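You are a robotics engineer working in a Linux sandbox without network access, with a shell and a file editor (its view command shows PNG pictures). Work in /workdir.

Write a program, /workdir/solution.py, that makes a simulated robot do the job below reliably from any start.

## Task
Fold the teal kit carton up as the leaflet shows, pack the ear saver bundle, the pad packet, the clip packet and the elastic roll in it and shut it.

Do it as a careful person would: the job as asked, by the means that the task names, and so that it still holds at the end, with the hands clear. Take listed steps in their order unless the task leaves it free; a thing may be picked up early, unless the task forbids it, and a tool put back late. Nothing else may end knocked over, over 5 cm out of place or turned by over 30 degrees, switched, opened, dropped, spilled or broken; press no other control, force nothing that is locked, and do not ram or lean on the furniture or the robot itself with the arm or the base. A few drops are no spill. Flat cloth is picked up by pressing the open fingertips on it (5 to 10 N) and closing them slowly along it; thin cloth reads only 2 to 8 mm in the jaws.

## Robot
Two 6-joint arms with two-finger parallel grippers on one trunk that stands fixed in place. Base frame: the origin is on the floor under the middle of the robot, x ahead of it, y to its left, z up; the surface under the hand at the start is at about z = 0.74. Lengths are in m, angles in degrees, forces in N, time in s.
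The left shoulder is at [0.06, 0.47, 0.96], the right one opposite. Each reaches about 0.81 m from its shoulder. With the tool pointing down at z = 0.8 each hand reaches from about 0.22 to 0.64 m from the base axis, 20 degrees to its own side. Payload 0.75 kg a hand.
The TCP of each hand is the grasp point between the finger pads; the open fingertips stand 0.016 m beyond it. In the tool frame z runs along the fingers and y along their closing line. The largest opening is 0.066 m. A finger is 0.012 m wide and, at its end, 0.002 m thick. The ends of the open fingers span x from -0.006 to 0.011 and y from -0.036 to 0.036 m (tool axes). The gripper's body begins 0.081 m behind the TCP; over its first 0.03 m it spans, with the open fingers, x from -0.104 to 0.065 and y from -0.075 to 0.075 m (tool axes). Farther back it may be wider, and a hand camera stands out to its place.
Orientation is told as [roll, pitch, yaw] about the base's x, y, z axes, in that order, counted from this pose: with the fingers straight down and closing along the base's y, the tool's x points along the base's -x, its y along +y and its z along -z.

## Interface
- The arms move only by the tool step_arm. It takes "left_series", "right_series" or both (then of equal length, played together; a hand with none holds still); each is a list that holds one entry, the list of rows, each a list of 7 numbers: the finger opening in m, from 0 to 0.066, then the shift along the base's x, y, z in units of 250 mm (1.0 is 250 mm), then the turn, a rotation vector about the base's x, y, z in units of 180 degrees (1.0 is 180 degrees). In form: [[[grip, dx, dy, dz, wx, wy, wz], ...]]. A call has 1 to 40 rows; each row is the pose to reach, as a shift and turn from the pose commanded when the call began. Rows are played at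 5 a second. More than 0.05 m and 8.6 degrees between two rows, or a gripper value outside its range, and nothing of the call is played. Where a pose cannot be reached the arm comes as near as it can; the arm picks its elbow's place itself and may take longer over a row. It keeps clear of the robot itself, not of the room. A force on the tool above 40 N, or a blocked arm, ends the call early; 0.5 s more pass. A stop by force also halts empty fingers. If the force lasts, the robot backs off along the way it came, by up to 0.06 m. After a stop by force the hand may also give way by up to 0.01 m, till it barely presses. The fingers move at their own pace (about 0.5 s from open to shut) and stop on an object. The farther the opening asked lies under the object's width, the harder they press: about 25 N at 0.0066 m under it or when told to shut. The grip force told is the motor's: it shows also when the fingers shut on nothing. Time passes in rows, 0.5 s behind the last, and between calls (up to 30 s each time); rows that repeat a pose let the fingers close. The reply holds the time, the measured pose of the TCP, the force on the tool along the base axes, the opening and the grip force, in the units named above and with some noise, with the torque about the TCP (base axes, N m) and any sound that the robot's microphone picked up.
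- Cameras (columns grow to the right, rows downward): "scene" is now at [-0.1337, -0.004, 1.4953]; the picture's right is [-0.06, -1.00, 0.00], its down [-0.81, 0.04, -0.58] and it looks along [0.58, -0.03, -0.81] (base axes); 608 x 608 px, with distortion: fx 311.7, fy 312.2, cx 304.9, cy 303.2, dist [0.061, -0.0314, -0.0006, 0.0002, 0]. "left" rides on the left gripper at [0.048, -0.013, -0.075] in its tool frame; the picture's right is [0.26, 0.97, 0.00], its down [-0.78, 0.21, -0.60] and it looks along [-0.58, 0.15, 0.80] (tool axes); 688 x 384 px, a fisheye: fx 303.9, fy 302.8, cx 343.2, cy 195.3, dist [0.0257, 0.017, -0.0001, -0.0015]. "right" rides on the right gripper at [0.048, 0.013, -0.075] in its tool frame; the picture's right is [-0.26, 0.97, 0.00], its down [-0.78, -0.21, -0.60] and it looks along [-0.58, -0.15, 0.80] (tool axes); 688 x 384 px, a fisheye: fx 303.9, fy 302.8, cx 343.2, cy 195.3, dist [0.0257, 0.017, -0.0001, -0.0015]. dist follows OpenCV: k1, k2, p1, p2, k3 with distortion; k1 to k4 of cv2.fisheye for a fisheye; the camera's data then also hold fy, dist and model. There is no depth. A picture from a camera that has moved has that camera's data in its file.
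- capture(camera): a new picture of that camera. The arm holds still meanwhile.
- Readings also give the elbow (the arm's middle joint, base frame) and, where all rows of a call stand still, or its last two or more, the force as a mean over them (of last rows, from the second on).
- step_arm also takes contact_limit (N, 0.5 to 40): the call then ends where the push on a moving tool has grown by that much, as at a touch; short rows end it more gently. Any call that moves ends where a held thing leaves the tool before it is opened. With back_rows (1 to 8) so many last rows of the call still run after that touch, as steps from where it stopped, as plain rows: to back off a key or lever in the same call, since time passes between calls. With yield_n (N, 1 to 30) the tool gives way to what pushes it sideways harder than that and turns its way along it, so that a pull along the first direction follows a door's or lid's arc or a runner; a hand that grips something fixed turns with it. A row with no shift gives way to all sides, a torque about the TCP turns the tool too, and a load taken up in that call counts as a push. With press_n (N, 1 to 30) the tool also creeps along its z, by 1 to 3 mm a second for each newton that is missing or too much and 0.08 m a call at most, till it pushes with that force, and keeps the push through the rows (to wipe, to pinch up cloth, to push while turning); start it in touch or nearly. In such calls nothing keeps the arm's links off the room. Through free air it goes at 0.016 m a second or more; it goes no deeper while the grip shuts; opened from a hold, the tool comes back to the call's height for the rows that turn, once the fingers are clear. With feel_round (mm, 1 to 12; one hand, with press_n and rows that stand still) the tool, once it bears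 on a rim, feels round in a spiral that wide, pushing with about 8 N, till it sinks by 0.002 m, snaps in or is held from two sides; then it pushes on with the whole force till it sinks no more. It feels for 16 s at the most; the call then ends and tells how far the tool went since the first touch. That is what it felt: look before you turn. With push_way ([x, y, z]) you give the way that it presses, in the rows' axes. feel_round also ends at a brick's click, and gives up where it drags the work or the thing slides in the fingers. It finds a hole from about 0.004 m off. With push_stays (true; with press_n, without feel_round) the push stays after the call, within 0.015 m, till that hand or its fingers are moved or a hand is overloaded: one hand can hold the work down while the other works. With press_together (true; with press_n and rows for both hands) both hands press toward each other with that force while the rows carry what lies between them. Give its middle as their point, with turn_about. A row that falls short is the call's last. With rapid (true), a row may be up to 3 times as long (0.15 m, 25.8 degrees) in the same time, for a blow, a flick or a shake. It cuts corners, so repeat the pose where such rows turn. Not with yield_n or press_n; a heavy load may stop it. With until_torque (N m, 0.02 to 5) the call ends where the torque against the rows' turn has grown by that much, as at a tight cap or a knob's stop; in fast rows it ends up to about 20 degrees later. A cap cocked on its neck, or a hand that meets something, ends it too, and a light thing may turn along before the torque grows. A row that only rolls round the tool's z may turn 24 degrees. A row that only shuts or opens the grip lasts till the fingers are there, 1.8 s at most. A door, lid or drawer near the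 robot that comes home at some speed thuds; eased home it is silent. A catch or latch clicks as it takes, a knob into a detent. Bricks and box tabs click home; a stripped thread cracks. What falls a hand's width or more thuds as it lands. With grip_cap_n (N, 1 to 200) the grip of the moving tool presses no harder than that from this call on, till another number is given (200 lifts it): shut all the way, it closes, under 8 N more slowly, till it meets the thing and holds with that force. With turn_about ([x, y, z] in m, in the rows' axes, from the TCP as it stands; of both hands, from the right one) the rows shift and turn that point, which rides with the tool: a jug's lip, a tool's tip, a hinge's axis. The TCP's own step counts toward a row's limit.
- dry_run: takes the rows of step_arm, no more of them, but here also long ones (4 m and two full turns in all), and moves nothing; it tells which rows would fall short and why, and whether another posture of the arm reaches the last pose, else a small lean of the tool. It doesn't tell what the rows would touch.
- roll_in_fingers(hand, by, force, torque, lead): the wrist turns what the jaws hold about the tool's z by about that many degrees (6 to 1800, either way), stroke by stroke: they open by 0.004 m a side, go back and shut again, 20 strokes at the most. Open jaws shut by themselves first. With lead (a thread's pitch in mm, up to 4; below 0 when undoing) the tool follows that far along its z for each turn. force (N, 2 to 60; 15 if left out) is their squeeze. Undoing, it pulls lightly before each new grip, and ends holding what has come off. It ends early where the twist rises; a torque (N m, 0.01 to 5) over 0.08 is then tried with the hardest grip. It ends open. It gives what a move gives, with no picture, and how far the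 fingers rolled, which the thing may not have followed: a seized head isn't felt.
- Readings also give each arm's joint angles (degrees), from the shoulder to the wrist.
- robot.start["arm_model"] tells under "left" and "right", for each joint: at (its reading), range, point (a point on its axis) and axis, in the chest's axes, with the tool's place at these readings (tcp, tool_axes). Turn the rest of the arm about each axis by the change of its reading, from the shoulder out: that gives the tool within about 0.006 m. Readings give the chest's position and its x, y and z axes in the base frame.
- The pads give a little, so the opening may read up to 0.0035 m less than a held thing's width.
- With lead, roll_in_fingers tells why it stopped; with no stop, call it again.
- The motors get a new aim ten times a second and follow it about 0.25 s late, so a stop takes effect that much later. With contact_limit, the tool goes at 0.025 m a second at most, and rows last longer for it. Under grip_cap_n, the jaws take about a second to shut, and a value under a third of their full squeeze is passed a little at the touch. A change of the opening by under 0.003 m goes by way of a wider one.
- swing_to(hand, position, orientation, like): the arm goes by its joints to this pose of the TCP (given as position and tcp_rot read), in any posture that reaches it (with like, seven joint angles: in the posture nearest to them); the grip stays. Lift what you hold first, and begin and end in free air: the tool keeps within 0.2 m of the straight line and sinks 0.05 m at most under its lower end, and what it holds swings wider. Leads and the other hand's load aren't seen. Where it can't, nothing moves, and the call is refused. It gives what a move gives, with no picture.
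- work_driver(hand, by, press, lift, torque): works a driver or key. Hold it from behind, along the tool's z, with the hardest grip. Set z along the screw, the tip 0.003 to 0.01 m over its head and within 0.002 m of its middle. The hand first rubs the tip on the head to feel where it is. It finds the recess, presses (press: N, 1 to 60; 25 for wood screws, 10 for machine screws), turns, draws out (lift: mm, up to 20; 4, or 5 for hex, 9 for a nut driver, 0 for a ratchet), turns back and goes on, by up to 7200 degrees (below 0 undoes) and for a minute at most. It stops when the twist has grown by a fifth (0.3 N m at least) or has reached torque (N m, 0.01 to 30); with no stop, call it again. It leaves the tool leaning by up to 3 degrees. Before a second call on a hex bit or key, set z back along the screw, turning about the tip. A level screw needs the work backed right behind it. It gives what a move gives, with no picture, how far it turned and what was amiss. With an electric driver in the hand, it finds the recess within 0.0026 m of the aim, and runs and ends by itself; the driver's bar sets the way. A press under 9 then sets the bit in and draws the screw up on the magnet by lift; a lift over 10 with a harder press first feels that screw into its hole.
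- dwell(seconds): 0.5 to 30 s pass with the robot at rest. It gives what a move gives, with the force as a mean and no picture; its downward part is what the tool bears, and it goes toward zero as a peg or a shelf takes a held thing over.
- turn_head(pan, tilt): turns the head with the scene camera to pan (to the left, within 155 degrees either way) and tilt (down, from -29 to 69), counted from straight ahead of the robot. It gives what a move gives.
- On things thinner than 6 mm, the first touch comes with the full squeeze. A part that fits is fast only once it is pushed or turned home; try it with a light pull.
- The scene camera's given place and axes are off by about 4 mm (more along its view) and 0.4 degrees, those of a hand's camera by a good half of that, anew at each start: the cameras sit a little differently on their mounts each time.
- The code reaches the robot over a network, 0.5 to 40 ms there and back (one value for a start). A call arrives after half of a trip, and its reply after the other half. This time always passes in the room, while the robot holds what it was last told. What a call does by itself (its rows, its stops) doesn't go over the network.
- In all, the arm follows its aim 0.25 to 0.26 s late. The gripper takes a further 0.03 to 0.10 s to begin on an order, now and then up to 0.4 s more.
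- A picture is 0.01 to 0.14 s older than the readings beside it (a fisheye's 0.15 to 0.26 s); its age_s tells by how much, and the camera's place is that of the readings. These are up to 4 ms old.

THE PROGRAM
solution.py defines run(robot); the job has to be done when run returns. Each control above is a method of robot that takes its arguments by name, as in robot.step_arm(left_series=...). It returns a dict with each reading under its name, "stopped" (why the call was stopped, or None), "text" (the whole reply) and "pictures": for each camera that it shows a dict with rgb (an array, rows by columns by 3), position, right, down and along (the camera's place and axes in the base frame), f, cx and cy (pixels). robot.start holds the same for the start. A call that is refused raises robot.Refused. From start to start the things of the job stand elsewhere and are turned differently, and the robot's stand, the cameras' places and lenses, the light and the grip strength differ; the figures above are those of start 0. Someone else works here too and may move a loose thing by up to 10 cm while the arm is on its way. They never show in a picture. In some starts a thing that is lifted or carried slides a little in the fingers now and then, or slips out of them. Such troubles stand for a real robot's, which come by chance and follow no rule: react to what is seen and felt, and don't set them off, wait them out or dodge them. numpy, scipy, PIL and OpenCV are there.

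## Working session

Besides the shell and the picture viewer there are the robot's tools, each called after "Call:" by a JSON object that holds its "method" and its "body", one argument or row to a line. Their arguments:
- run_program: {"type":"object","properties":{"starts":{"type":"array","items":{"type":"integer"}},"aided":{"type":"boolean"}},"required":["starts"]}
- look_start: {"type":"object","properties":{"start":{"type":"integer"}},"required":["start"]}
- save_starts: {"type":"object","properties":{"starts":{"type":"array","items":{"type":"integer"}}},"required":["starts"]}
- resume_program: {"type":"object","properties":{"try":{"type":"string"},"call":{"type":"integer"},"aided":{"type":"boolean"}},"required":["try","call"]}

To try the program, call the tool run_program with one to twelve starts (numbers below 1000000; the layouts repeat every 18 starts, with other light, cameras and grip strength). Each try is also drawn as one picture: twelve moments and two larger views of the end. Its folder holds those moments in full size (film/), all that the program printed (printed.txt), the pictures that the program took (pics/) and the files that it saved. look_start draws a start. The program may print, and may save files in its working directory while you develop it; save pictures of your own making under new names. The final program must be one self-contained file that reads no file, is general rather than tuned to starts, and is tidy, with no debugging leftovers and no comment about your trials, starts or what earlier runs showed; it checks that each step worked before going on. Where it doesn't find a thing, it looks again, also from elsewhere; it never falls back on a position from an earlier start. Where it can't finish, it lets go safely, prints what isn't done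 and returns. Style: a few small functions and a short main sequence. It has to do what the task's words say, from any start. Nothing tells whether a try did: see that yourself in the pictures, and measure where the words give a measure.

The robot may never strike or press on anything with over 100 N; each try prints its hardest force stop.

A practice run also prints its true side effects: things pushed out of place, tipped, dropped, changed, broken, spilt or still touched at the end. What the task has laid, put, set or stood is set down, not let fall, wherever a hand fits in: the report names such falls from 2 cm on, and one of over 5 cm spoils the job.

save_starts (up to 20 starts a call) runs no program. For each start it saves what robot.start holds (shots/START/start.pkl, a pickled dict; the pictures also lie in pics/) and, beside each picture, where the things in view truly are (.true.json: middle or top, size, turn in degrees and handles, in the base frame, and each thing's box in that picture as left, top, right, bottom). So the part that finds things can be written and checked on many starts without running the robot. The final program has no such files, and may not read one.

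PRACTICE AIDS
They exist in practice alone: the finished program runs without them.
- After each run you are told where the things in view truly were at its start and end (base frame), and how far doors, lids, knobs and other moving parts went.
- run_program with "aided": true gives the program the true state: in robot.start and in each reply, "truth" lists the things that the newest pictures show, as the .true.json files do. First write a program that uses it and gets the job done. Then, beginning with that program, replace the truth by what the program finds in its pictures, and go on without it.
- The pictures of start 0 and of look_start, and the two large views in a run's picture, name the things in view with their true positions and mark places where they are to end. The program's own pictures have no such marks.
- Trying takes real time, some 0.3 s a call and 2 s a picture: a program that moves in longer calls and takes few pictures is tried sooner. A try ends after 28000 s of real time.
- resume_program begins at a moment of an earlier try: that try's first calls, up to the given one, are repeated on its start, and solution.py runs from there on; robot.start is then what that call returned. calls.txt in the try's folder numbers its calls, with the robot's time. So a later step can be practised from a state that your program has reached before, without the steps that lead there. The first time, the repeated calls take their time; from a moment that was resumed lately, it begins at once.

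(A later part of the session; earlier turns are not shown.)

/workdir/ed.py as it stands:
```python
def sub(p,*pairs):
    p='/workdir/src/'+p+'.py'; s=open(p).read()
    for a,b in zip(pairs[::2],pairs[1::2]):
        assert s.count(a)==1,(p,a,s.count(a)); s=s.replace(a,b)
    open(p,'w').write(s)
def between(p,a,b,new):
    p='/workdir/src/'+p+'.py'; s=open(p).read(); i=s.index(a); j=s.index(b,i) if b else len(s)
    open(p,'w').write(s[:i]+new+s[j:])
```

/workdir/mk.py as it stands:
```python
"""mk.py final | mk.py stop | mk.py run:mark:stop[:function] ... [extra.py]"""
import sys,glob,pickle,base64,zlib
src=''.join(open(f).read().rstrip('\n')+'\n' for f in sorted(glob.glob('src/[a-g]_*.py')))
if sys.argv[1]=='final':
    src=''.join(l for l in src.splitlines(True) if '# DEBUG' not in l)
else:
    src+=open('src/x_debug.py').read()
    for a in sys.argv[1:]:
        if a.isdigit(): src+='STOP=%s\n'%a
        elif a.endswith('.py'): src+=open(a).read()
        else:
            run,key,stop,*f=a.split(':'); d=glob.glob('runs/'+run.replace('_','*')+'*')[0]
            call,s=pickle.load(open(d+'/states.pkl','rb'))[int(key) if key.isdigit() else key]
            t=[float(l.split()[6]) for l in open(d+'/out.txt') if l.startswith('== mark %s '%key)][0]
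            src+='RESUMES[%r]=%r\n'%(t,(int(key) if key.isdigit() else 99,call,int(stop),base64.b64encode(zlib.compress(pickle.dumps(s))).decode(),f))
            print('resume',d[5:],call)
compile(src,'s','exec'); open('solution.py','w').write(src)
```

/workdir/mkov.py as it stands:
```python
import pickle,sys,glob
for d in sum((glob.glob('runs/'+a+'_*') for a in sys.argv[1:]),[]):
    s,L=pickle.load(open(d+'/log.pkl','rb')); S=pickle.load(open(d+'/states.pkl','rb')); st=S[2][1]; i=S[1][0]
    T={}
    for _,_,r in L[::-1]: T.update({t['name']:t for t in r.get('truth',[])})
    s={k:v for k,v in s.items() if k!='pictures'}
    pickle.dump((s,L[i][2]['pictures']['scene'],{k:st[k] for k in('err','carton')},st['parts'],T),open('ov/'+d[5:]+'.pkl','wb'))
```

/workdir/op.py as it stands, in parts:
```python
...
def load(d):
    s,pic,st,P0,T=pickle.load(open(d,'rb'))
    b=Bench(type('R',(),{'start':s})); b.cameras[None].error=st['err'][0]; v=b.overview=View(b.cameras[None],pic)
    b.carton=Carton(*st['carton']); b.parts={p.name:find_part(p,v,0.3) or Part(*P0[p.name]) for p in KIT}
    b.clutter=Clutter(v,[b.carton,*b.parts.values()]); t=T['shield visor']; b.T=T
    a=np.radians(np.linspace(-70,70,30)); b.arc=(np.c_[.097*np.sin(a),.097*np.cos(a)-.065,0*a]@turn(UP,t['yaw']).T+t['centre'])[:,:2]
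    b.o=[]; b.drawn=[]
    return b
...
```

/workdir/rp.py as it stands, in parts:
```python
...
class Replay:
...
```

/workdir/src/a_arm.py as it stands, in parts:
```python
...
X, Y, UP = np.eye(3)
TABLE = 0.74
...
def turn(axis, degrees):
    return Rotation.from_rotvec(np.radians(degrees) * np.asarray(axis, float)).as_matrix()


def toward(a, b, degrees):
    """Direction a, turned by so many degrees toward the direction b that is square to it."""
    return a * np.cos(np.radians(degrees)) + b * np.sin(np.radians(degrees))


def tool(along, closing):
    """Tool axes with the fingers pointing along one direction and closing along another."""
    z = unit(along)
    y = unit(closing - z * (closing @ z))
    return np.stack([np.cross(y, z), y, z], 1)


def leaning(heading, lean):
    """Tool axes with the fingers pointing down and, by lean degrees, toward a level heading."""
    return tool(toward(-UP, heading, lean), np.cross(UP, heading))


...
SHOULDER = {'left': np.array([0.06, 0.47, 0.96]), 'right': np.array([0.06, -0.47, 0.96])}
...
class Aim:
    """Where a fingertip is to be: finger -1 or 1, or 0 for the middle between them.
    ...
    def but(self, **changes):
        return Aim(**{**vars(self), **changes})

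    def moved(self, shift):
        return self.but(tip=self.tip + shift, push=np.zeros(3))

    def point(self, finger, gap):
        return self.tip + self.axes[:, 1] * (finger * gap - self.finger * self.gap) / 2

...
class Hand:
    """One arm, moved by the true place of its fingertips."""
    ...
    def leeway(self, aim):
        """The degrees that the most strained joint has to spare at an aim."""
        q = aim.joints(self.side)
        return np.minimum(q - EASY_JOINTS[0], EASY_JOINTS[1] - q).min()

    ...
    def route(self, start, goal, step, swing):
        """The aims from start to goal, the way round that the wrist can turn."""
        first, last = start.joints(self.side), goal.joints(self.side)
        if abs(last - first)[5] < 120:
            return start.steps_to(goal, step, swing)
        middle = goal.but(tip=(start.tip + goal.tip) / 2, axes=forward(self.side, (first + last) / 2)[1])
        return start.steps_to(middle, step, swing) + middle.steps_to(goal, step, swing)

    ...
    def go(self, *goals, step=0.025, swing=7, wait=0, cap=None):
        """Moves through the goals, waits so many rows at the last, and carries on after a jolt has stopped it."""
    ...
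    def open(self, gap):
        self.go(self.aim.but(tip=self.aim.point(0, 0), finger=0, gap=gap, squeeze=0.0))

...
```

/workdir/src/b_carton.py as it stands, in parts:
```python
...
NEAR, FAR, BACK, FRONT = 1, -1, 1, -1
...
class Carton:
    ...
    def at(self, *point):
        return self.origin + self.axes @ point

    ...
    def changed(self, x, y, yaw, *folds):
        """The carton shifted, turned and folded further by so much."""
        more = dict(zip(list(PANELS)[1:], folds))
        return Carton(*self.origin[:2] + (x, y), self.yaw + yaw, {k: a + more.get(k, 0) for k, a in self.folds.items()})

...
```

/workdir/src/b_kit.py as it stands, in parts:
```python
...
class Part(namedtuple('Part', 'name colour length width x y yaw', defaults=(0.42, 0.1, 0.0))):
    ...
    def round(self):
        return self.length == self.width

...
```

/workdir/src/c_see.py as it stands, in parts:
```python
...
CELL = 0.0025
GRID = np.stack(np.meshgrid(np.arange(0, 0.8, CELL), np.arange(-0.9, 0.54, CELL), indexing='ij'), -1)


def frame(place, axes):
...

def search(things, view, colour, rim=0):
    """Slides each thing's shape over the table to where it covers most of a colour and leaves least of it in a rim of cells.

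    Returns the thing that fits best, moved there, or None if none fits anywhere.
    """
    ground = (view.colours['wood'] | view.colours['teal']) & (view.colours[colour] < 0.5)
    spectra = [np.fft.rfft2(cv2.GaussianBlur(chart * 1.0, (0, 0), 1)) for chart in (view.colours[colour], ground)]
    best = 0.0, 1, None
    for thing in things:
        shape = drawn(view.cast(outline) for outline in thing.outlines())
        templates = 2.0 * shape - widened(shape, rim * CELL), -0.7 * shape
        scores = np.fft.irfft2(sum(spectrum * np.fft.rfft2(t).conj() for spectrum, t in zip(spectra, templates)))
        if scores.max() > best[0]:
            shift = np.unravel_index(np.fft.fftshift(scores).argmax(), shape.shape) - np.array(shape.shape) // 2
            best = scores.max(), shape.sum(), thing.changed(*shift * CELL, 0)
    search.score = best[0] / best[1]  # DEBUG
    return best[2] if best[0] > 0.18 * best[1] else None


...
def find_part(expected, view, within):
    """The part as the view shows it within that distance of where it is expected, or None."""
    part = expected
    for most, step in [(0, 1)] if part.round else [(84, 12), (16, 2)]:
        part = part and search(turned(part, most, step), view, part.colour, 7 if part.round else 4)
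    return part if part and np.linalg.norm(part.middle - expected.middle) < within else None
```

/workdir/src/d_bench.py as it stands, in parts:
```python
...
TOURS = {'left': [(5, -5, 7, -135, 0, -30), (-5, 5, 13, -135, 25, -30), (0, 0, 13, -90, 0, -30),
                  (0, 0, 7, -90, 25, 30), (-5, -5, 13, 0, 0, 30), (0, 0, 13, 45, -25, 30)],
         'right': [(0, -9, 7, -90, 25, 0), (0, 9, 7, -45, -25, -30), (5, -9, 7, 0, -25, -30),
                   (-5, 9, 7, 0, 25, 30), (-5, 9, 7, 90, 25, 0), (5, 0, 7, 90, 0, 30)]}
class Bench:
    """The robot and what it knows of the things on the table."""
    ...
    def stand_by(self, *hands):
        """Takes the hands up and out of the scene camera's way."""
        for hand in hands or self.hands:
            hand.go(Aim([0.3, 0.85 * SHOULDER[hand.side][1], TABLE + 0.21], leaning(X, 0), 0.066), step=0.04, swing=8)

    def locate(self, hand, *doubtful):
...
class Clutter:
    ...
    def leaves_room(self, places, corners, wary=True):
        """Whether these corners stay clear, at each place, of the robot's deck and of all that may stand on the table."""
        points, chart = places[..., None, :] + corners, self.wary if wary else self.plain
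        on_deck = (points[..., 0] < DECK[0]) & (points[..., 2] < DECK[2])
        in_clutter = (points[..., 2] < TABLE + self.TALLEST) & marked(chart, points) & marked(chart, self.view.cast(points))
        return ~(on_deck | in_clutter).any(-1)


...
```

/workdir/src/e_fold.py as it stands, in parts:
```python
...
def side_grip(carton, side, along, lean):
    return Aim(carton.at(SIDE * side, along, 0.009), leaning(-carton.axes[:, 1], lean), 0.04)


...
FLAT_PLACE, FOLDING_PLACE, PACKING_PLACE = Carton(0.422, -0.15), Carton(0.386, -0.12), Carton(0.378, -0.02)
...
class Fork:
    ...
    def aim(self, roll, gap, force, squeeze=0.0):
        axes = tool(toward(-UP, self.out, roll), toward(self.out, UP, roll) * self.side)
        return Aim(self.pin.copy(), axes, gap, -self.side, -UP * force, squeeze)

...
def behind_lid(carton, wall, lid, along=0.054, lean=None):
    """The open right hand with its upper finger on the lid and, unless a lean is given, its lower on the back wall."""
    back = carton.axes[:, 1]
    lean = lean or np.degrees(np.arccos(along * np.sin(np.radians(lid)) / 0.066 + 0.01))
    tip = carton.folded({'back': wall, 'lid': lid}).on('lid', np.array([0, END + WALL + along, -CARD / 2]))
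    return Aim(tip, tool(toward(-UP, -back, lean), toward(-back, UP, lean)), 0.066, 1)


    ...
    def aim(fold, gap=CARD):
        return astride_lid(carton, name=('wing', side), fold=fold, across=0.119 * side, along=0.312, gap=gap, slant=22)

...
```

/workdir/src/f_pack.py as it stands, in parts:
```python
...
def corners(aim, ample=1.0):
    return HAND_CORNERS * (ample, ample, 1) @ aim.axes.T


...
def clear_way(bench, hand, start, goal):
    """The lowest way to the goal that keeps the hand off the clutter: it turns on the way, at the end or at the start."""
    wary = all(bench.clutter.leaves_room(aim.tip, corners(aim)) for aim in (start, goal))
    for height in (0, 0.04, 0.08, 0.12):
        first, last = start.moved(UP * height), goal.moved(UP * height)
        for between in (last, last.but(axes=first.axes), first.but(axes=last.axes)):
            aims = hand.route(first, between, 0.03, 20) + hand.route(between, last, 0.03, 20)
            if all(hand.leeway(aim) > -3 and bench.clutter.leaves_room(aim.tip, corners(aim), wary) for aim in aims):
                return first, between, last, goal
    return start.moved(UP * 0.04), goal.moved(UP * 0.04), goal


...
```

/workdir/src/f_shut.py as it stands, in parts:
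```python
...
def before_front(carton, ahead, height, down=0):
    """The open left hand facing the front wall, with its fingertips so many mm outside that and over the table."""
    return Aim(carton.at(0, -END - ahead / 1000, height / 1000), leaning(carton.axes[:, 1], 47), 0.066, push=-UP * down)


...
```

View /workdir/pics/a.png

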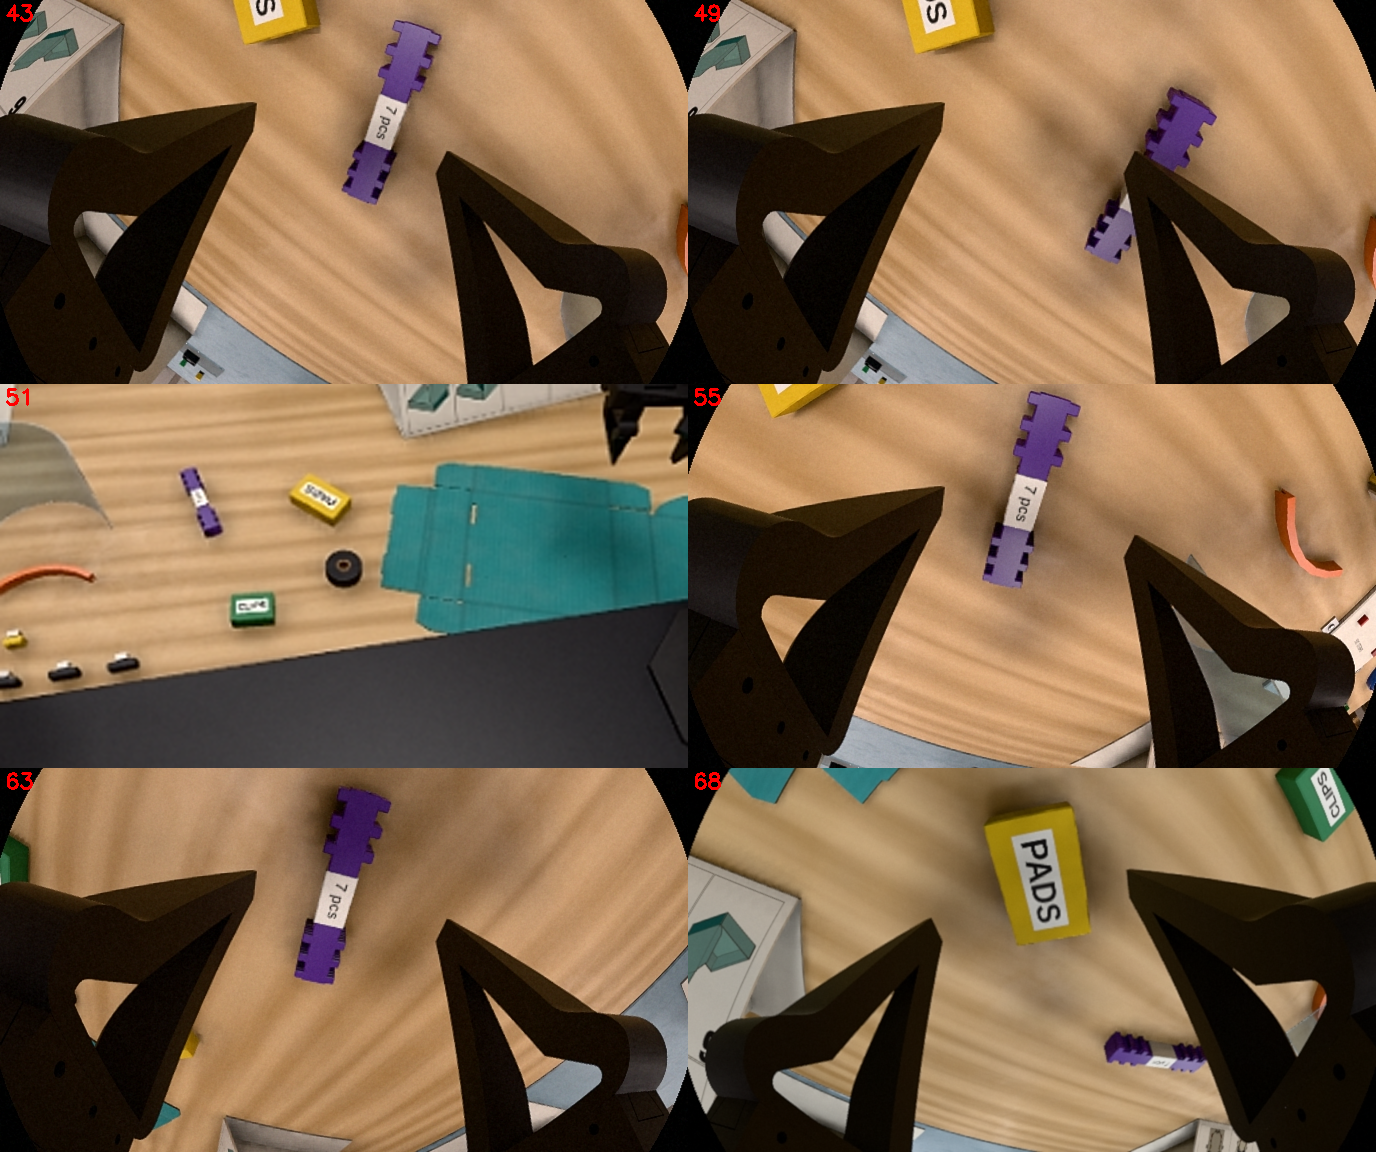

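```bash
cd /workdir; python3 - <<'EOF'
import pickle,numpy as np
s,L=pickle.load(open('runs/114_start325/log.pkl','rb'))
last=None
for i,(n,k,r) in enumerate(L[:125]):
    for t in r.get('truth',[]):
        if 'visor' in t['name']:
            v=(t['name'],np.round(t['centre'],3).tolist(),round(t['yaw']),round(t['tilt']), t.get('size'))
            print(i+1,n,k.get('camera'),v if v!=last else '='); last=v
for i,(n,k,r) in enumerate(L[:115]):
    if i>50 and n=='step_arm' and 'left_series' in k: print(i+1,len(k['left_series'][0]),r['left_position'],r['left_tcp_rot'],r['left_elbow'],r.get('heard',''))
EOF
cat op.py
```

```text
3 step_arm None ('shield visor', [0.499, 0.341, 0.82], -93, 0, [0.182, 0.064, 0.16])
4 step_arm None =
5 capture scene =
18 step_arm None =
31 step_arm None =
32 capture scene =
33 dwell None =
34 capture scene =
35 capture scene =
36 capture scene =
37 capture scene =
38 capture scene =
39 dwell None =
40 dry_run None =
41 dry_run None =
42 step_arm None =
43 capture left =
44 step_arm None =
45 step_arm None =
46 step_arm None =
47 step_arm None =
48 step_arm None =
49 capture left =
50 step_arm None =
51 capture scene =
52 dry_run None =
53 dry_run None =
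54 step_arm None =
55 capture left =
56 step_arm None =
57 step_arm None =
58 step_arm None =
59 step_arm None =
60 step_arm None =
61 step_arm None =
62 step_arm None =
63 capture left =
64 step_arm None ('shield visor', [0.377, 0.395, 0.78], -99, 90, [0.182, 0.064, 0.16])
65 dry_run None =
66 dry_run None =
67 step_arm None =
68 capture right =
69 step_arm None =
70 step_arm None =
71 step_arm None =
72 step_arm None =
73 step_arm None =
74 step_arm None =
75 step_arm None =
76 capture right =
77 step_arm None =
78 dry_run None =
79 dry_run None =
84 step_arm None =
85 step_arm None =
86 step_arm None =
87 step_arm None =
88 step_arm None =
89 capture left =
90 dry_run None =
91 dry_run None =
96 step_arm None =
97 step_arm None =
98 step_arm None =
99 step_arm None =
100 step_arm None =
101 capture left =
102 dry_run None =
103 dry_run None =
108 step_arm None =
109 step_arm None =
110 step_arm None =
111 step_arm None =
112 step_arm None =
113 capture left =
114 step_arm None =
115 dwell None =
116 step_arm None =
117 capture scene =
118 capture right =
119 step_arm None =
120 step_arm None =
121 step_arm None =
122 step_arm None =
123 step_arm None =
124 capture scene =
125 capture right =
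54 22 [0.4703, 0.124, 0.8415] [0.9, -0.2, 14.8] [0.2532, 0.3059, 1.132] 
56 10 [0.4873, 0.1263, 0.7617] [1.0, -0.1, 14.7] [0.276, 0.2949, 1.0871] 
57 6 [0.4873, 0.1263, 0.7619] [1.0, -0.1, 14.7] [0.276, 0.2949, 1.0871] 
58 20 [0.5495, 0.1621, 0.7978] [0.2, 0.9, -76.1] [0.3029, 0.316, 1.064] 
59 6 [0.5491, 0.1627, 0.7618] [0.1, 0.9, -76.2] [0.307, 0.3131, 1.049] 
60 3 [0.5493, 0.1628, 0.7621] [0.1, 1.0, -76.1] [0.307, 0.3131, 1.049] 
61 6 [0.549, 0.1641, 0.8177] [-0.2, 1.2, -76.2] [0.3012, 0.318, 1.07] 
62 7 [0.5438, 0.1841, 0.8369] [-0.2, 1.3, -76.3] [0.2941, 0.33, 1.099] 
64 12 [0.3003, 0.402, 0.9688] [0.9, 0.5, -1.5] [0.0289, 0.4791, 1.2639] 
80 24 [0.3355, -0.0445, 0.8544] [10.0, 0.4, -90.9] [0.1751, 0.2229, 1.098] 
82 10 [0.3378, -0.0624, 0.766] [9.6, 1.1, -90.9] [0.1829, 0.2, 1.033] 
83 6 [0.3378, -0.0624, 0.7672] [9.7, 1.2, -90.8] [0.1829, 0.2, 1.033] 
84 20 [0.3339, 0.1769, 0.795] [-0.3, 1.3, -91.7] [0.1869, 0.3319, 1.2019] 
85 6 [0.3339, 0.1772, 0.769] [0.1, 0.8, -91.9] [0.196, 0.323, 1.1909] 
86 3 [0.3344, 0.1775, 0.769] [0.3, 0.9, -91.7] [0.196, 0.323, 1.1909] 
87 6 [0.3346, 0.1777, 0.8243] [0.0, 1.0, -91.7] [0.176, 0.345, 1.2138] 
88 7 [0.334, 0.1991, 0.8403] [-0.3, 1.1, -91.4] [0.168, 0.362, 1.225] 
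92 18 [0.3443, 0.0413, 0.848] [0.6, -0.4, -1.1] [0.1892, 0.273, 1.1559] 
94 10 [0.3632, 0.0407, 0.7611] [0.9, -0.1, -1.2] [0.2128, 0.2509, 1.109] 
95 6 [0.3644, 0.0402, 0.7611] [0.8, -0.4, -1.3] [0.2128, 0.2509, 1.109] 
96 30 [0.3296, 0.254, 0.7918] [-0.4, 0.9, -91.7] [0.182, 0.3708, 1.2231] 
97 6 [0.3293, 0.254, 0.7618] [-0.4, 0.8, -91.6] [0.1979, 0.3581, 1.2091] 
98 3 [0.3297, 0.2536, 0.7619] [-0.3, 0.8, -91.5] [0.1979, 0.3581, 1.2091] 
99 6 [0.3303, 0.2535, 0.8194] [-0.4, 1.0, -91.6] [0.1681, 0.383, 1.2331] 
100 7 [0.3293, 0.2743, 0.8402] [-0.5, 1.0, -91.4] [0.153, 0.4011, 1.2431] 
104 15 [0.2999, 0.0857, 0.8416] [0.0, 0.9, -99.4] [0.164, 0.3021, 1.194] 
106 10 [0.2942, 0.0661, 0.7629] [0.1, 0.9, -97.2] [0.178, 0.264, 1.1529] 
107 6 [0.2938, 0.0661, 0.763] [0.1, 0.9, -97.5] [0.178, 0.264, 1.1529] 
108 20 [0.47, 0.1432, 0.7962] [0.8, -0.1, -1.4] [0.2601, 0.3091, 1.127] 
109 6 [0.4701, 0.1435, 0.7635] [1.1, 0.2, -1.4] [0.2668, 0.3031, 1.111] 
110 3 [0.4698, 0.1438, 0.7634] [1.1, 0.3, -1.4] [0.2668, 0.3031, 1.111] 
111 6 [0.4706, 0.1429, 0.819] [1.1, 0.2, -1.4] [0.2559, 0.313, 1.1349] 
112 7 [0.4507, 0.1445, 0.8393] [1.2, 0.3, -1.2] [0.24, 0.318, 1.155] 
114 11 [0.2987, 0.4011, 0.9665] [1.0, 0.6, -1.1] [0.029, 0.4789, 1.2639] 
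"""offline planning on saved overviews"""
import sys,time; A=sys.argv[1:]
exec(open('cv.py').read().split("if __name__")[0].replace('a-c','a-f')); say=lambda *a:0
Hand.can_reach=lambda s,a:s.leeway(a)>=0
Bench.stand_by=lambda *a:0
Bench.locate=lambda *a:0
bring=lambda *a:0
def load(d):
    s,pic,st,P0,T=pickle.load(open(d,'rb'))
    b=Bench(type('R',(),{'start':s})); b.cameras[None].error=st['err'][0]; v=b.overview=View(b.cameras[None],pic)
    b.carton=Carton(*st['carton']); b.parts={p.name:find_part(p,v,0.3) or Part(*P0[p.name]) for p in KIT}
    b.clutter=Clutter(v,[b.carton,*b.parts.values()]); t=T['shield visor']; b.T=T
    a=np.radians(np.linspace(-70,70,30)); b.arc=(np.c_[.097*np.sin(a),.097*np.cos(a)-.065,0*a]@turn(UP,t['yaw']).T+t['centre'])[:,:2]
    b.o=[]; b.drawn=[]
    return b
def move(b,h,part,roll,lean,placed,floor):
    high=UP*(0.068 if floor else 0.032); g=grip_on(part,lean,roll); o=''; P=[]
    for st,en in ((h.aim,g.moved(UP*.08)),(g.moved(high),grip_on(placed,lean).moved(high))):
        W=clear_way(b,h,st,en); k='' if len(W)==4 and W[1] is W[2] else '!' if len(W)==3 else 'e' if W[1].tip is W[2].tip else 's'
        o+='/'+k+('%d'%round((W[0].tip-st.tip)[2]*100)).strip('0'); W=[st,*W]
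        P+=[g_.tip+corners(g_) for u,v in zip(W,W[1:]) for g_ in h.route(u,v,0.01,5)]
    P=np.vstack(P+[g_.tip+corners(g_) for g_ in (g,grip_on(placed,lean))]); P=P[P[:,2]<0.9]; h.aim=grip_on(placed,lean).moved(UP*.08)
    b.parts[part.name]=placed; b.o.append('%s%s%d:%d%s'%(part.name[:2],'RL'[h is b.left] if not floor else 'I',lean,min(99,cKDTree(b.arc).query(P[:,:2])[0].min()*1000),o.rstrip('/')))
    b.drawn.append(placed)
    if len(b.o)>11: raise Failed('LOOP')
def sb(b,*hs):
    for h in hs or b.hands: h.aim=Aim([0.3, 0.85 * SHOULDER[h.side][1], TABLE + 0.21], leaning(X, 0), 0.066)
Bench.stand_by=sb
def one(d):
    b=load(d); t0=time.time(); sb(b); v=b.overview
    try: make_room(b); b.carton=PACKING_PLACE; pack(b)
    except Failed as e: b.o.append(str(e))
    print(d[3:6],d[-7:-4],*b.o,'%.0fs'%(time.time()-t0),flush=True)
    px=v.project(np.dstack([GRID,np.full(GRID.shape[:2],TABLE)])).astype(np.float32); im=cv2.remap(v.rgb,px,None,cv2.INTER_CUBIC).clip(0,255).astype('uint8')[:,:,::-1].copy()
    cv2.drawContours(im,cv2.findContours(b.clutter.wary.astype('uint8'),cv2.RETR_LIST,cv2.CHAIN_APPROX_NONE)[0],-1,(0,0,255),1)
    for p in b.drawn: cv2.drawContours(im,cv2.findContours(drawn(p.outlines()).astype('uint8'),cv2.RETR_LIST,cv2.CHAIN_APPROX_NONE)[0],-1,(255,255,255),1)
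    for p in b.arc: im[tuple(((p-GRID[0,0])/CELL).round().astype(int).clip(0,(319,575)))]=255,0,0
    return im[70:,310:][::-1,::-1]
if __name__=='__main__':
    import multiprocessing as mp
    R=mp.Pool(4).map(one,sorted(sum((glob.glob('ov/'+a+'*') for a in A),[])),1)
    R+=[R[0]*0]*(-len(R)%6); cv2.imwrite('pics/a.png',np.vstack([np.hstack(R[i:i+6]) for i in range(0,len(R),6)]))
```

```bash
cd /workdir; grep -n capture runs/114_start347/calls.txt | awk -F: '$1>74 && $1<104' ; cat rp.py; cat cv.py | head -20
```

```text
75:75 111.9 s capture
79:79 116.5 s capture
81:81 120.0 s capture
85:85 125.8 s capture
87:87 129.4 s capture
91:91 135.2 s capture
99:99 151.3 s capture
101:101 154.7 s capture
"""replay of a logged run with the present code"""
import pickle,sys,glob
exec(''.join(open(f).read() for f in sorted(glob.glob('src/[a-g]_*.py'))))
say=print; rep=report=report_part=lambda *a:0
class Replay:
    class Refused(Exception): pass
    def __init__(s,run):
        s.d=glob.glob('runs/'+run.replace('_','*')+'*')[0]; s.start,s.L=pickle.load(open(s.d+'/log.pkl','rb')); s.i=0
        s.T={t['name']:t for t in s.start['truth']}
    def __getattr__(s,n):
        def f(**k):
            m,_,r=s.L[s.i]; s.i+=1; assert m==n,(m,n,s.i); s.T.update({t['name']:t for t in r.get('truth',[])}); return r
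        return f
"""cv.py run call... : picture and colour maps of those captures"""
import pickle,sys,glob
src=''.join(open(f).read() for f in sorted(glob.glob('src/[a-c]_*.py'))); exec(src); say=print
def load(run):
    d=glob.glob('runs/'+run+'*')[0]
    s,L=pickle.load(open(d+'/log.pkl','rb')); st=pickle.load(open(d+'/states.pkl','rb'))['end'][1]
    V={}; last=s; T={}
    for i,(n,k,r) in enumerate(L,1):
        T.update({t['name']:t for t in r.get('truth',[])})
        if 'left_position' in r: last=r
        if n=='capture':
            c=k['camera']; j=['scene','left','right'].index(c); h=None
            if j: h=Hand.__new__(Hand); h.side=c; h.offsets=st['off'][j-1]; h.reply=last
            cam=Camera(c,h); cam.error=st['err'][j]; V[i]=View(cam,r['pictures'][c]); V[i].T=dict(T); V[i].belief=r.get('belief')
    return V
COL={'wood':(90,140,180),'teal':(160,160,0),'purple':(200,0,160),'green':(0,200,0),'black':(255,255,255),'yellow':(0,255,255)}
def chart(v):
    im=np.zeros(GRID.shape[:2]+(3,))
    for k,c in COL.items(): w=np.nan_to_num(v.colours[k]*1.0)[...,None]; im=im*(1-w)+w*c
    return im.astype('uint8')[40:280,300:][::-1,::-1]
```

```bash
cd /workdir; sed -n 20,40p cv.py; python3 cv.py 114_start347 79 85 91 99
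```

```text
    return im.astype('uint8')[40:280,300:][::-1,::-1]
if __name__=='__main__':
    V=load(sys.argv[1]); R=[]
    for i in map(int,sys.argv[2:]):
        while i not in V: i+=1
        v=V[i]; a=v.rgb[:,:,::-1].astype('uint8'); a=a[::-1,::-1] if v.camera.hand else a[130:400,30:514]
        R.append(np.hstack([cv2.resize(a,(688,384)),cv2.resize(chart(v),(442,384),interpolation=0)]))
    cv2.imwrite('pics/a.png',np.vstack(R))
```

View /workdir/pics/a.png

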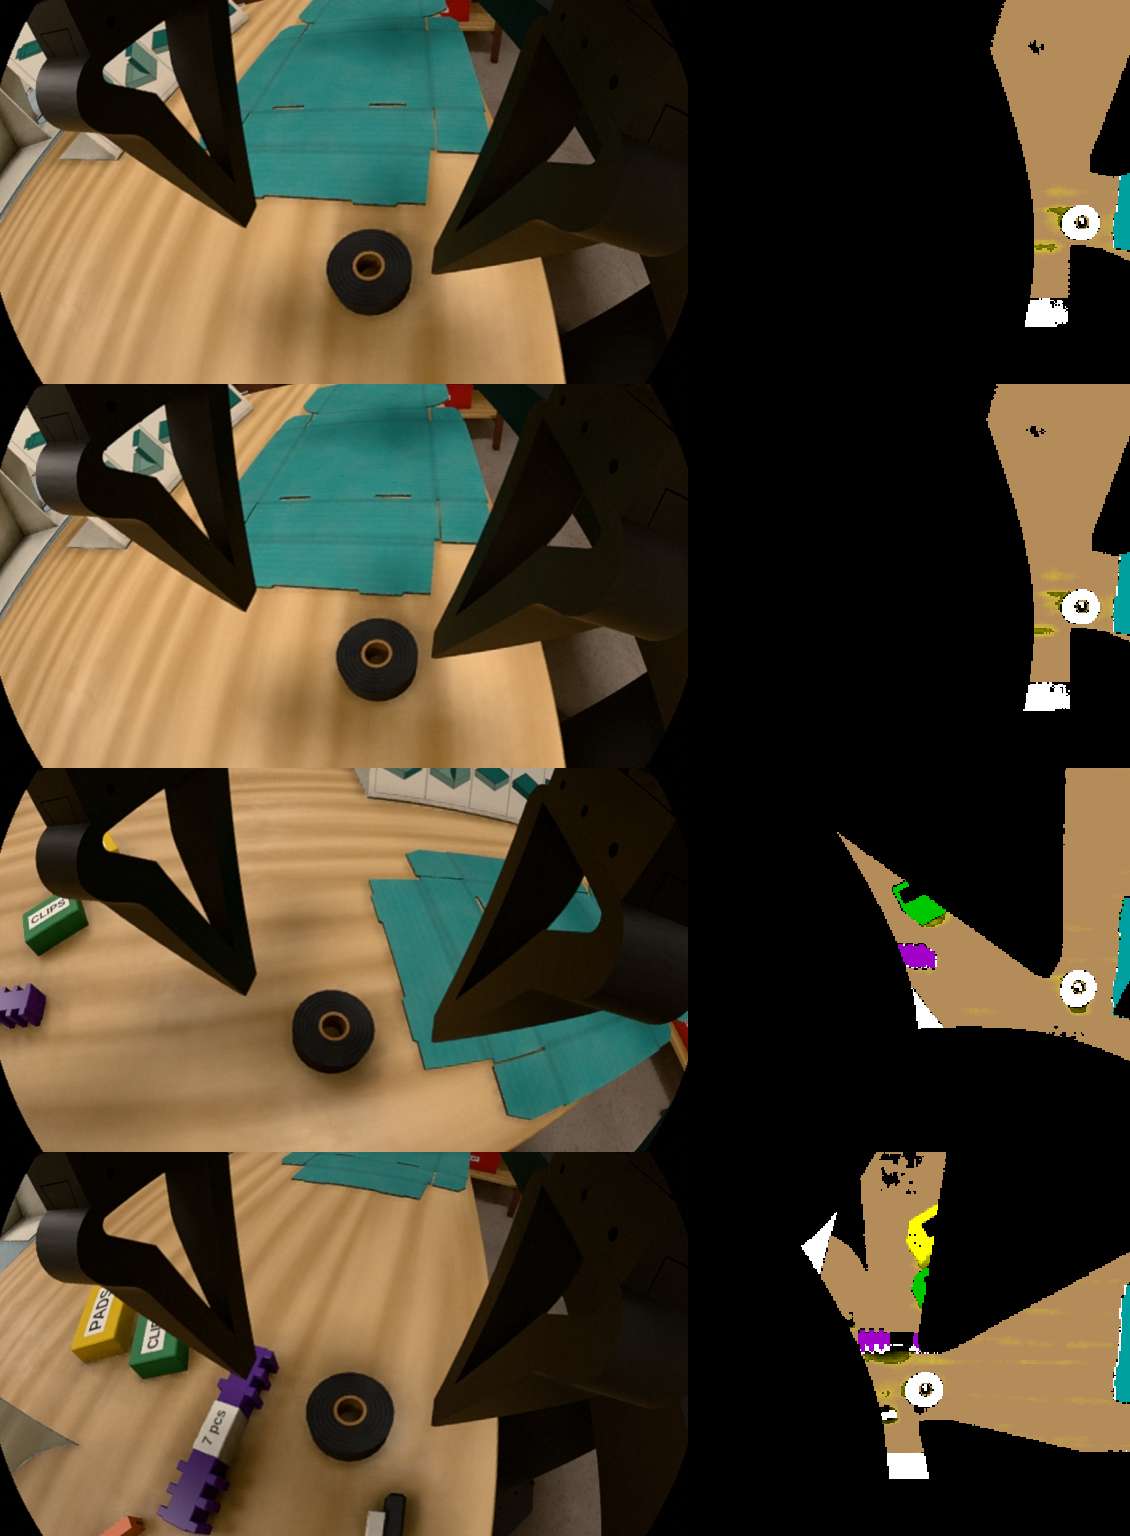

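```bash
cd /workdir; cp -r src old/src_1300; python3 - <<'EOF'
from ed import *
sub('c_see',"""np.arange(-0.9, 0.54, CELL), indexing='ij'), -1)
""","""np.arange(-0.9, 0.54, CELL), indexing='ij'), -1)
SHIFTS = np.stack(np.meshgrid(*[np.fft.fftfreq(n) * n * CELL for n in GRID.shape[:2]], indexing='ij'), -1)
""",
"def search(things, view, colour, rim=0):","def search(things, view, colour, rim=0, within=1.0):",
"""        if scores.max() > best[0]:
            shift = np.unravel_index(np.fft.fftshift(scores).argmax(), shape.shape) - np.array(shape.shape) // 2
            best = scores.max(), shape.sum(), thing.changed(*shift * CELL, 0)
""","""        if scores[near].max() > best[0]:
            best = scores[near].max(), shape.sum(), thing.changed(*SHIFTS[near][scores[near].argmax()], 0)
""",
"    best = 0.0, 1, None\n","    best, near = (0.0, 1, None), np.linalg.norm(SHIFTS, axis=-1) < within\n",
"7 if part.round else 4)","7 if part.round else 4, within + 0.015)")
sub('d_bench','''        """Takes the hands up and out of the scene camera's way."""
        for hand in hands or self.hands:
            hand.go(Aim([0.3, 0.85 * SHOULDER[hand.side][1], TABLE + 0.21], leaning(X, 0), 0.066), step=0.04, swing=8)
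''','''        """Takes the hands up over all that stands on the table and then out of the scene camera's way."""
        for hand in hands or self.hands:
            rest = Aim([0.3, 0.85 * SHOULDER[hand.side][1], TABLE + 0.21], leaning(X, 0), 0.066)
            over = np.r_[0.85 * hand.aim.point(0, 0)[:2] + 0.15 * rest.tip[:2], rest.tip[2]]
            hand.go(rest.but(tip=over, axes=hand.aim.axes), rest, step=0.04, swing=8)
''')
sub('f_pack','''    wary = all(bench.clutter.leaves_room(aim.tip, corners(aim)) for aim in (start, goal))
''','''    def free(aim, wary=True):
        return bench.clutter.leaves_room(aim.tip, np.r_[corners(aim), np.outer((-0.03, 0.03), aim.axes[:, 1])], wary)

    wary = free(start) and free(goal)
''',"bench.clutter.leaves_room(aim.tip, corners(aim), wary) for aim in aims","free(aim, wary) for aim in aims")
s=open('op.py').read()
s=s.replace("Bench.stand_by=lambda *a:0\n","SB=Bench.stand_by\ndef cn(a): return np.r_[corners(a),np.outer((-.036,.036),a.axes[:,1])]\n")
s=s.replace("corners(g_)","cn(g_)")
s=s.replace("""    for h in hs or b.hands: h.aim=Aim([0.3, 0.85 * SHOULDER[h.side][1], TABLE + 0.21], leaning(X, 0), 0.066)
""","""    def go(h,*W,**k):
        W=[h.aim,*W]; h.aim=W[-1]; G=[g for u,v in zip(W,W[1:]) for g in h.route(u,v,0.01,5)]
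        P=np.vstack([g.tip+cn(g) for g in G]); P=P[P[:,2]<0.91]; c=cKDTree(b.arc).query(P[:,:2])[0].min()*1000 if len(P) else 99
        if c<40 or min(map(h.leeway,G))<0: b.o.append('[sb%s:%d,%d]'%(h.side[0],c,min(map(h.leeway,G))))
    Hand.go=go; SB(b,*hs)
""")
open('op.py','w').write(s)
EOF
python3 mkov.py 114; time python3 op.py 112 113 114; grep -n "stand_by" src/*.py
```

```text
112 321 elL30:82 paL10:80 clL0:80 eaI12:96 paI12:78 clI12:99 elI12:99 9s
112 320 eaL0:95 paL20:33 elL0:37 clL0:44 eaI12:94/4 paI12:39 clI12:56 elI12:64 10s
112 318 eaL0:85 clR-24:99 elL20:35 paL0:50 clL0:42 eaI12:84/s paI12:99 clI12:30 elI12:41 11s
112 319 eaL0:48 clR40:99 paR10:99 elL0:99 paL10:43 clL10:65 eaI12:49/4 paI12:45 clI12:99 elI12:99 13s
112 322 eaL0:99 elL0:99 eaI12:99 paI12:99 clI12:63 elI12:96 9s
112 323 eaL0:99 clL0:99 eaI12:99 paI12:99 clI12:99 elI12:99 8s
112 324 eaL0:99 paL0:47 eaI12:99 paI12:33 clI12:55 elI12:99 8s
112 325 eaL0:50/4 paR0:99 elL0:71 paL0:53 clL0:72 eaI12:34/8 paI12:54 clI12:99 elI12:71 11s
112 326 eaL0:80/s paL20:47/4/8 elL20:38 clL0:33 eaI12:79/4 paI12:36 clI12:31/4 elI12:51 11s
112 328 paL10:58 elL0:61 clL0:99 eaI12:35/e paI12:58 clI12:99 elI12:52 9s
112 327 eaL0:99 paL0:82 elL0:63 eaI12:96 paI12:67 clI12:41 elI12:48 9s
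112 329 eaL0:37 clL30:52 paL0:72 elL0:89 eaI12:26/e paI12:66 clI12:18 elI12:99 9s
114 335 eaL0:55 paL0:74 elL0:99 eaI12:38/e paI12:58 clI12:99 elI12:99 7s
114 328 paL10:58 elL0:61 clL0:99 eaI12:35/e paI12:58 clI12:99 elI12:52 9s
114 325 eaL0:50/4 paR0:99 elL0:71 paL0:50//s clL0:72 eaI12:34/8 paI12:54 clI12:99 elI12:71 10s
114 340 eaL0:99 elL0:99 eaI12:99 paI12:99 clI12:63 elI12:96 8s
114 341 eaL0:99 clL0:99 eaI12:99 paI12:99 clI12:99 elI12:99 8s
114 345 eaL0:99 paL0:83 elL0:64 eaI12:97 paI12:68 clI12:25 elI12:49 8s
114 344 eaL0:76 paL20:22/4/8 elL20:22 clL0:33 eaI12:74/4 paI12:31 clI12:33 elI12:52 9s
114 347 eaL0:42 clL30:27 paL0:27 elL0:85 eaI12:39/4 paI12:25 clI12:62 elI12:99 9s
114 351 eaL0:99 eaI12:99 paI12:42 clI12:99 elI12:99 7s
114 353 eaL0:55 paL0:74 elL0:99 eaI12:34 paI12:58 clI12:99 elI12:99 7s
114 357 elL30:82 paL-12:99/!4 clL0:99 eaI12:95 paI12:78 clI12:99 elI12:99 7s
114 358 eaL0:99 elL0:99 eaI12:99 paI12:99 clI12:63 elI12:96 4s
src/d_bench.py:27:    def stand_by(self, *hands):
src/d_bench.py:45:            self.stand_by(hand)
src/d_bench.py:74:    bench.stand_by(hand)
src/d_bench.py:91:    bench.stand_by()
src/e_fold.py:47:        bench.stand_by(bench.left)
src/e_fold.py:220:    bench.stand_by(bench.left)
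src/e_fold.py:402:            bench.stand_by(bench.right)
src/f_pack.py:69:            bench.stand_by(room.hand.other)
src/f_pack.py:147:        bench.stand_by(hand)
src/f_pack.py:179:            return bench.stand_by(bench.left)
src/f_pack.py:193:            bench.stand_by()
src/f_shut.py:78:        bench.stand_by(right)
src/f_shut.py:80:            return bench.stand_by(left)
real	1m1.352s
user	1m52.500s
sys	0m6.783s
```

```bash
cd /workdir; python3 - <<'EOF'
from ed import *
sub('d_bench','''            over = np.r_[0.85 * hand.aim.point(0, 0)[:2] + 0.15 * rest.tip[:2], rest.tip[2]]
            hand.go(rest.but(tip=over, axes=hand.aim.axes), rest, step=0.04, swing=8)
''','''            x, y, z = 0.85 * hand.aim.point(0, 0) + 0.15 * rest.tip
            hand.go(Aim([x, y, max(z, rest.tip[2])], hand.aim.axes, hand.aim.gap), rest, step=0.04, swing=8)
''')
EOF
python3 - <<'EOF'
exec(open('/workdir/rp.py').read())
R=Replay('114_357'); b=Bench(R)
def go(h,*W,**k):
    W=[h.aim,*W]; G=[g for u,v in zip(W,W[1:]) for g in h.route(u,v,0.01,5)]; print(h.side,round(h.leeway(W[0])),round(min(map(h.leeway,G))),end=' | ')
Hand.go=go
for h,spots in ((b.left,[(.35,.04),(.35,.1)]),(b.right,[(.36,-.26),(.42,-.2)])):
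    *shift,heading,lean,roll=TOURS[h.side][-1]
    for spot in spots:
        h.aim=Aim(np.r_[spot,TABLE]+np.divide(shift,100),leaning(toward(X,Y,heading),lean)@turn(X,roll),.066); b.stand_by(h)
c=PACKING_PLACE
a=behind_lid(c,90,89); b.right.aim=a.moved(-a.axes[:,2]*.12); b.stand_by(b.right)
b.left.aim=before_front(c,40,130); b.stand_by(b.left)
b.left.aim=Aim(FLAT_PLACE.at(0,-.085,.083),tool(toward(-UP,-Y,35),Y)); b.stand_by(b.left)
b.right.aim=side_grip(c,NEAR,.04,25).moved(UP*.07); b.stand_by(b.right)
print()
for f in sorted(glob.glob('shots/*/start.pkl'))[:18]:
    s=pickle.load(open(f,'rb')); b=Bench(type('R',(),{'start':s})); b.stand_by()
EOF
for d in runs/114_start*; do echo "$d: $(grep -E ' 83 | eased | shut l| seated|SOUND|mark 11|free l' $d/out.txt | sed -E 's/ C[0-9].*//; s/ e-?[0-9]+,-?[0-9]+,-?[0-9]+//; s/ g[0-9.]+\/[0-9]+//' | awk '{ $1=""; printf "%s |", $0}' | cut -c1-420)"; done
```

```text
left 13 14 | left 14 15 | right 9 10 | right 15 15 | right 29 15 | left 27 14 | left 16 15 | right 15 15 | 
left 38 15 | right 26 15 | left -16 0 | right 29 15 | left 37 15 | right 36 15 | left 26 15 | right 32 15 | left 38 15 | right 40 15 | left 5 12 | right 31 15 | left 31 15 | right 37 15 | left 22 15 | right 30 15 | left 34 15 | right 30 15 | left 27 15 | right 22 15 | left 34 15 | right 32 15 | left 0 7 | right 32 15 | left 40 15 | right 41 15 | left 34 15 | right 34 15 | left 15 15 | right 42 15 | left 29 15 | right 41 15 | left -14 0 | right 32 15 | left 39 15 | right 36 15 | runs/114_start325: 
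runs/114_start328:  320 click, click | seated l F21 wt=90 iw=89 l=4 | 83 r F8 l=85 bw=87 rbe=90 lbe=89 lf=121 | eased l F-1 lf=91 | shut l F0 l=93 lf=87 | free l F-2 | mark 11 call 495 t 936.5 |
runs/114_start335:  272 click, click | seated l F21 wt=93 iw=87 l=4 | 83 r F7 bw=88 l=82 lf=127 | eased l F-1 rbe=90 l=85 lbe=90 lf=92 | shut l F-1 l=93 lf=87 | free l F-2 | mark 11 call 447 t 887.2 |
runs/114_start340:  302 click, click | seated l F20 wt=92 iw=87 l=3 | 83 r F8 l=84 lf=121 | eased l F-3 lf=91 | shut l F0 l=93 lf=87 | free l F0 | mark 11 call 471 t 910.4 |
runs/114_start341:  290 click, click | seated l F22 wt=93 iw=86 l=4 | 83 r F5 bw=87 l=84 lf=125 | eased l F0 lbe=89 rbe=90 lf=91 | shut l F0 l=94 lf=86 | free l F-2 | mark 11 call 457 t 888.2 |
runs/114_start344:  282 click, click | seated l F22 l=4 wt=92 iw=87 | 83 r F8 lbe=90 l=87 lf=122 | eased l F-1 lf=91 | shut l F-1 l=94 lf=86 | free l F-4 | mark 11 call 463 t 906.2 |
runs/114_start345:  294 click, click | seated l F22 iw=86 wt=93 l=4 | 83 r F8 bw=87 rbe=90 l=84 lf=126 | eased l F-1 l=86 lf=91 | shut l F-1 l=94 lf=86 | free l F-3 | mark 11 call 470 t 918.5 |
runs/114_start347: 
runs/114_start351:  300 click, click | seated l F22 wt=88 iw=91 ls=90 | seated l F22 l=5 | 83 r F11 l=83 lf=128 | eased l F-1 rbe=90 bw=87 l=88 lf=90 lbe=89 | shut l F0 l=93 lf=87 | free l F0 | mark 11 call 470 t 895.7 |
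runs/114_start353:  279 click, click | seated l F21 wt=85 iw=94 l=4 | 83 r F11 bw=87 rbe=90 l=83 lbe=89 lf=125 | eased l F-2 lf=92 | shut l F-2 l=93 lf=87 | free l F-1 | mark 11 call 444 t 891.3 |
runs/114_start357:  298 click, click | seated l F27 wt=93 iw=86 l=4 | 83 r F10 l=80 lf=128 | eased l F-4 bw=88 l=85 lf=92 | 83 r F1 l=93 lf=87 | eased l F-2 | shut l F0 | free l F-2 | mark 11 call 524 t 977.1 |
runs/114_start358:  300 click, click | seated l F21 wt=87 iw=92 l=4 | 83 r F9 l=82 bw=89 lf=126 | eased l F-2 l=86 bw=87 lf=91 | shut l F0 l=93 lf=87 | free l F0 | mark 11 call 460 t 888.1 |
```

```bash
cd /workdir; sed -n '/mark 10/,$p' runs/114_start357/out.txt | cut -c1-110; python3 mk.py 99
```

```text
== mark 10 call 474 t 892.7 
477 see 380,-12/179.2 err -0,-2/-0.8 wt=86(93) iw=95(86) rfe=84(90)
480 lid up r e1,0,1 F0 g65.9/0 bw=79 l=6 C381,-7,742/180/0
481 lid 70 r e2,0,2 F0 g65.9/0 bw=90 l=66 
484 see 382,-8/179.5 err 1,-1/0.5 wt=86(93) iw=95(86) l=67(66) lf=68(69) rfe=83(90) lfe=83(90)
487 tuck l e2,2,0 F-2 g65.9/0 l=69 lf=119 C384,-4,741/180/0
489 tuck l e0,3,-2 F-1 g65.9/0 lf=117 
491 tuck l e1,2,-1 F-2 g65.9/0 l=70 
493 tuck l e1,3,-2 F0 g65.9/0 l=72 
494 83 r e4,0,8 F10 g65.9/0 l=80 lf=128 
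495 eased l e0,1,-3 F-4 g65.9/0 bw=88 l=85 lf=92 
498 see 384,-6/179.2 err -0,-2/-0.8 wt=86(93) iw=95(86) l=86(86) lf=79(92) rfe=83(90) lfe=83(90)
501 see 384,-3/179.4 err -0,-2/-0.6 wt=86(93) iw=95(86) l=86(86) lf=80(91) rfe=83(90) lfe=82(90)
504 tuck l e3,5,-1 F0 g65.9/0 lbe=90 rbe=90 l=88 lf=90 C386,-4,741/180/0
506 tuck l e3,5,-1 F0 g65.9/0 
508 tuck l e3,5,-1 F0 g65.9/0 
510 tuck l e3,5,-1 F0 g65.9/0 
511 83 r e0,-2,-4 F1 g65.9/0 l=93 lf=87 C385,-2,741/179/0
512 eased l e0,-1,-1 F-2 g65.9/0 
515 see 385,-4/179.1 err 0,-2/0.1 wt=86(93) iw=95(87) l=90(93) lf=92(87) rfe=83(90) lfe=83(90)
517 shut l e-1,2,-2 F0 g65.9/0 
519 free l e0,0,-2 F-2 g65.9/0 
522 see 385,-5/179.0 err -0,-2/0.0 wt=86(93) iw=95(87) l=91(94) lf=90(86) rfe=83(90) lfe=81(90)
== mark 11 call 524 t 977.1 
```

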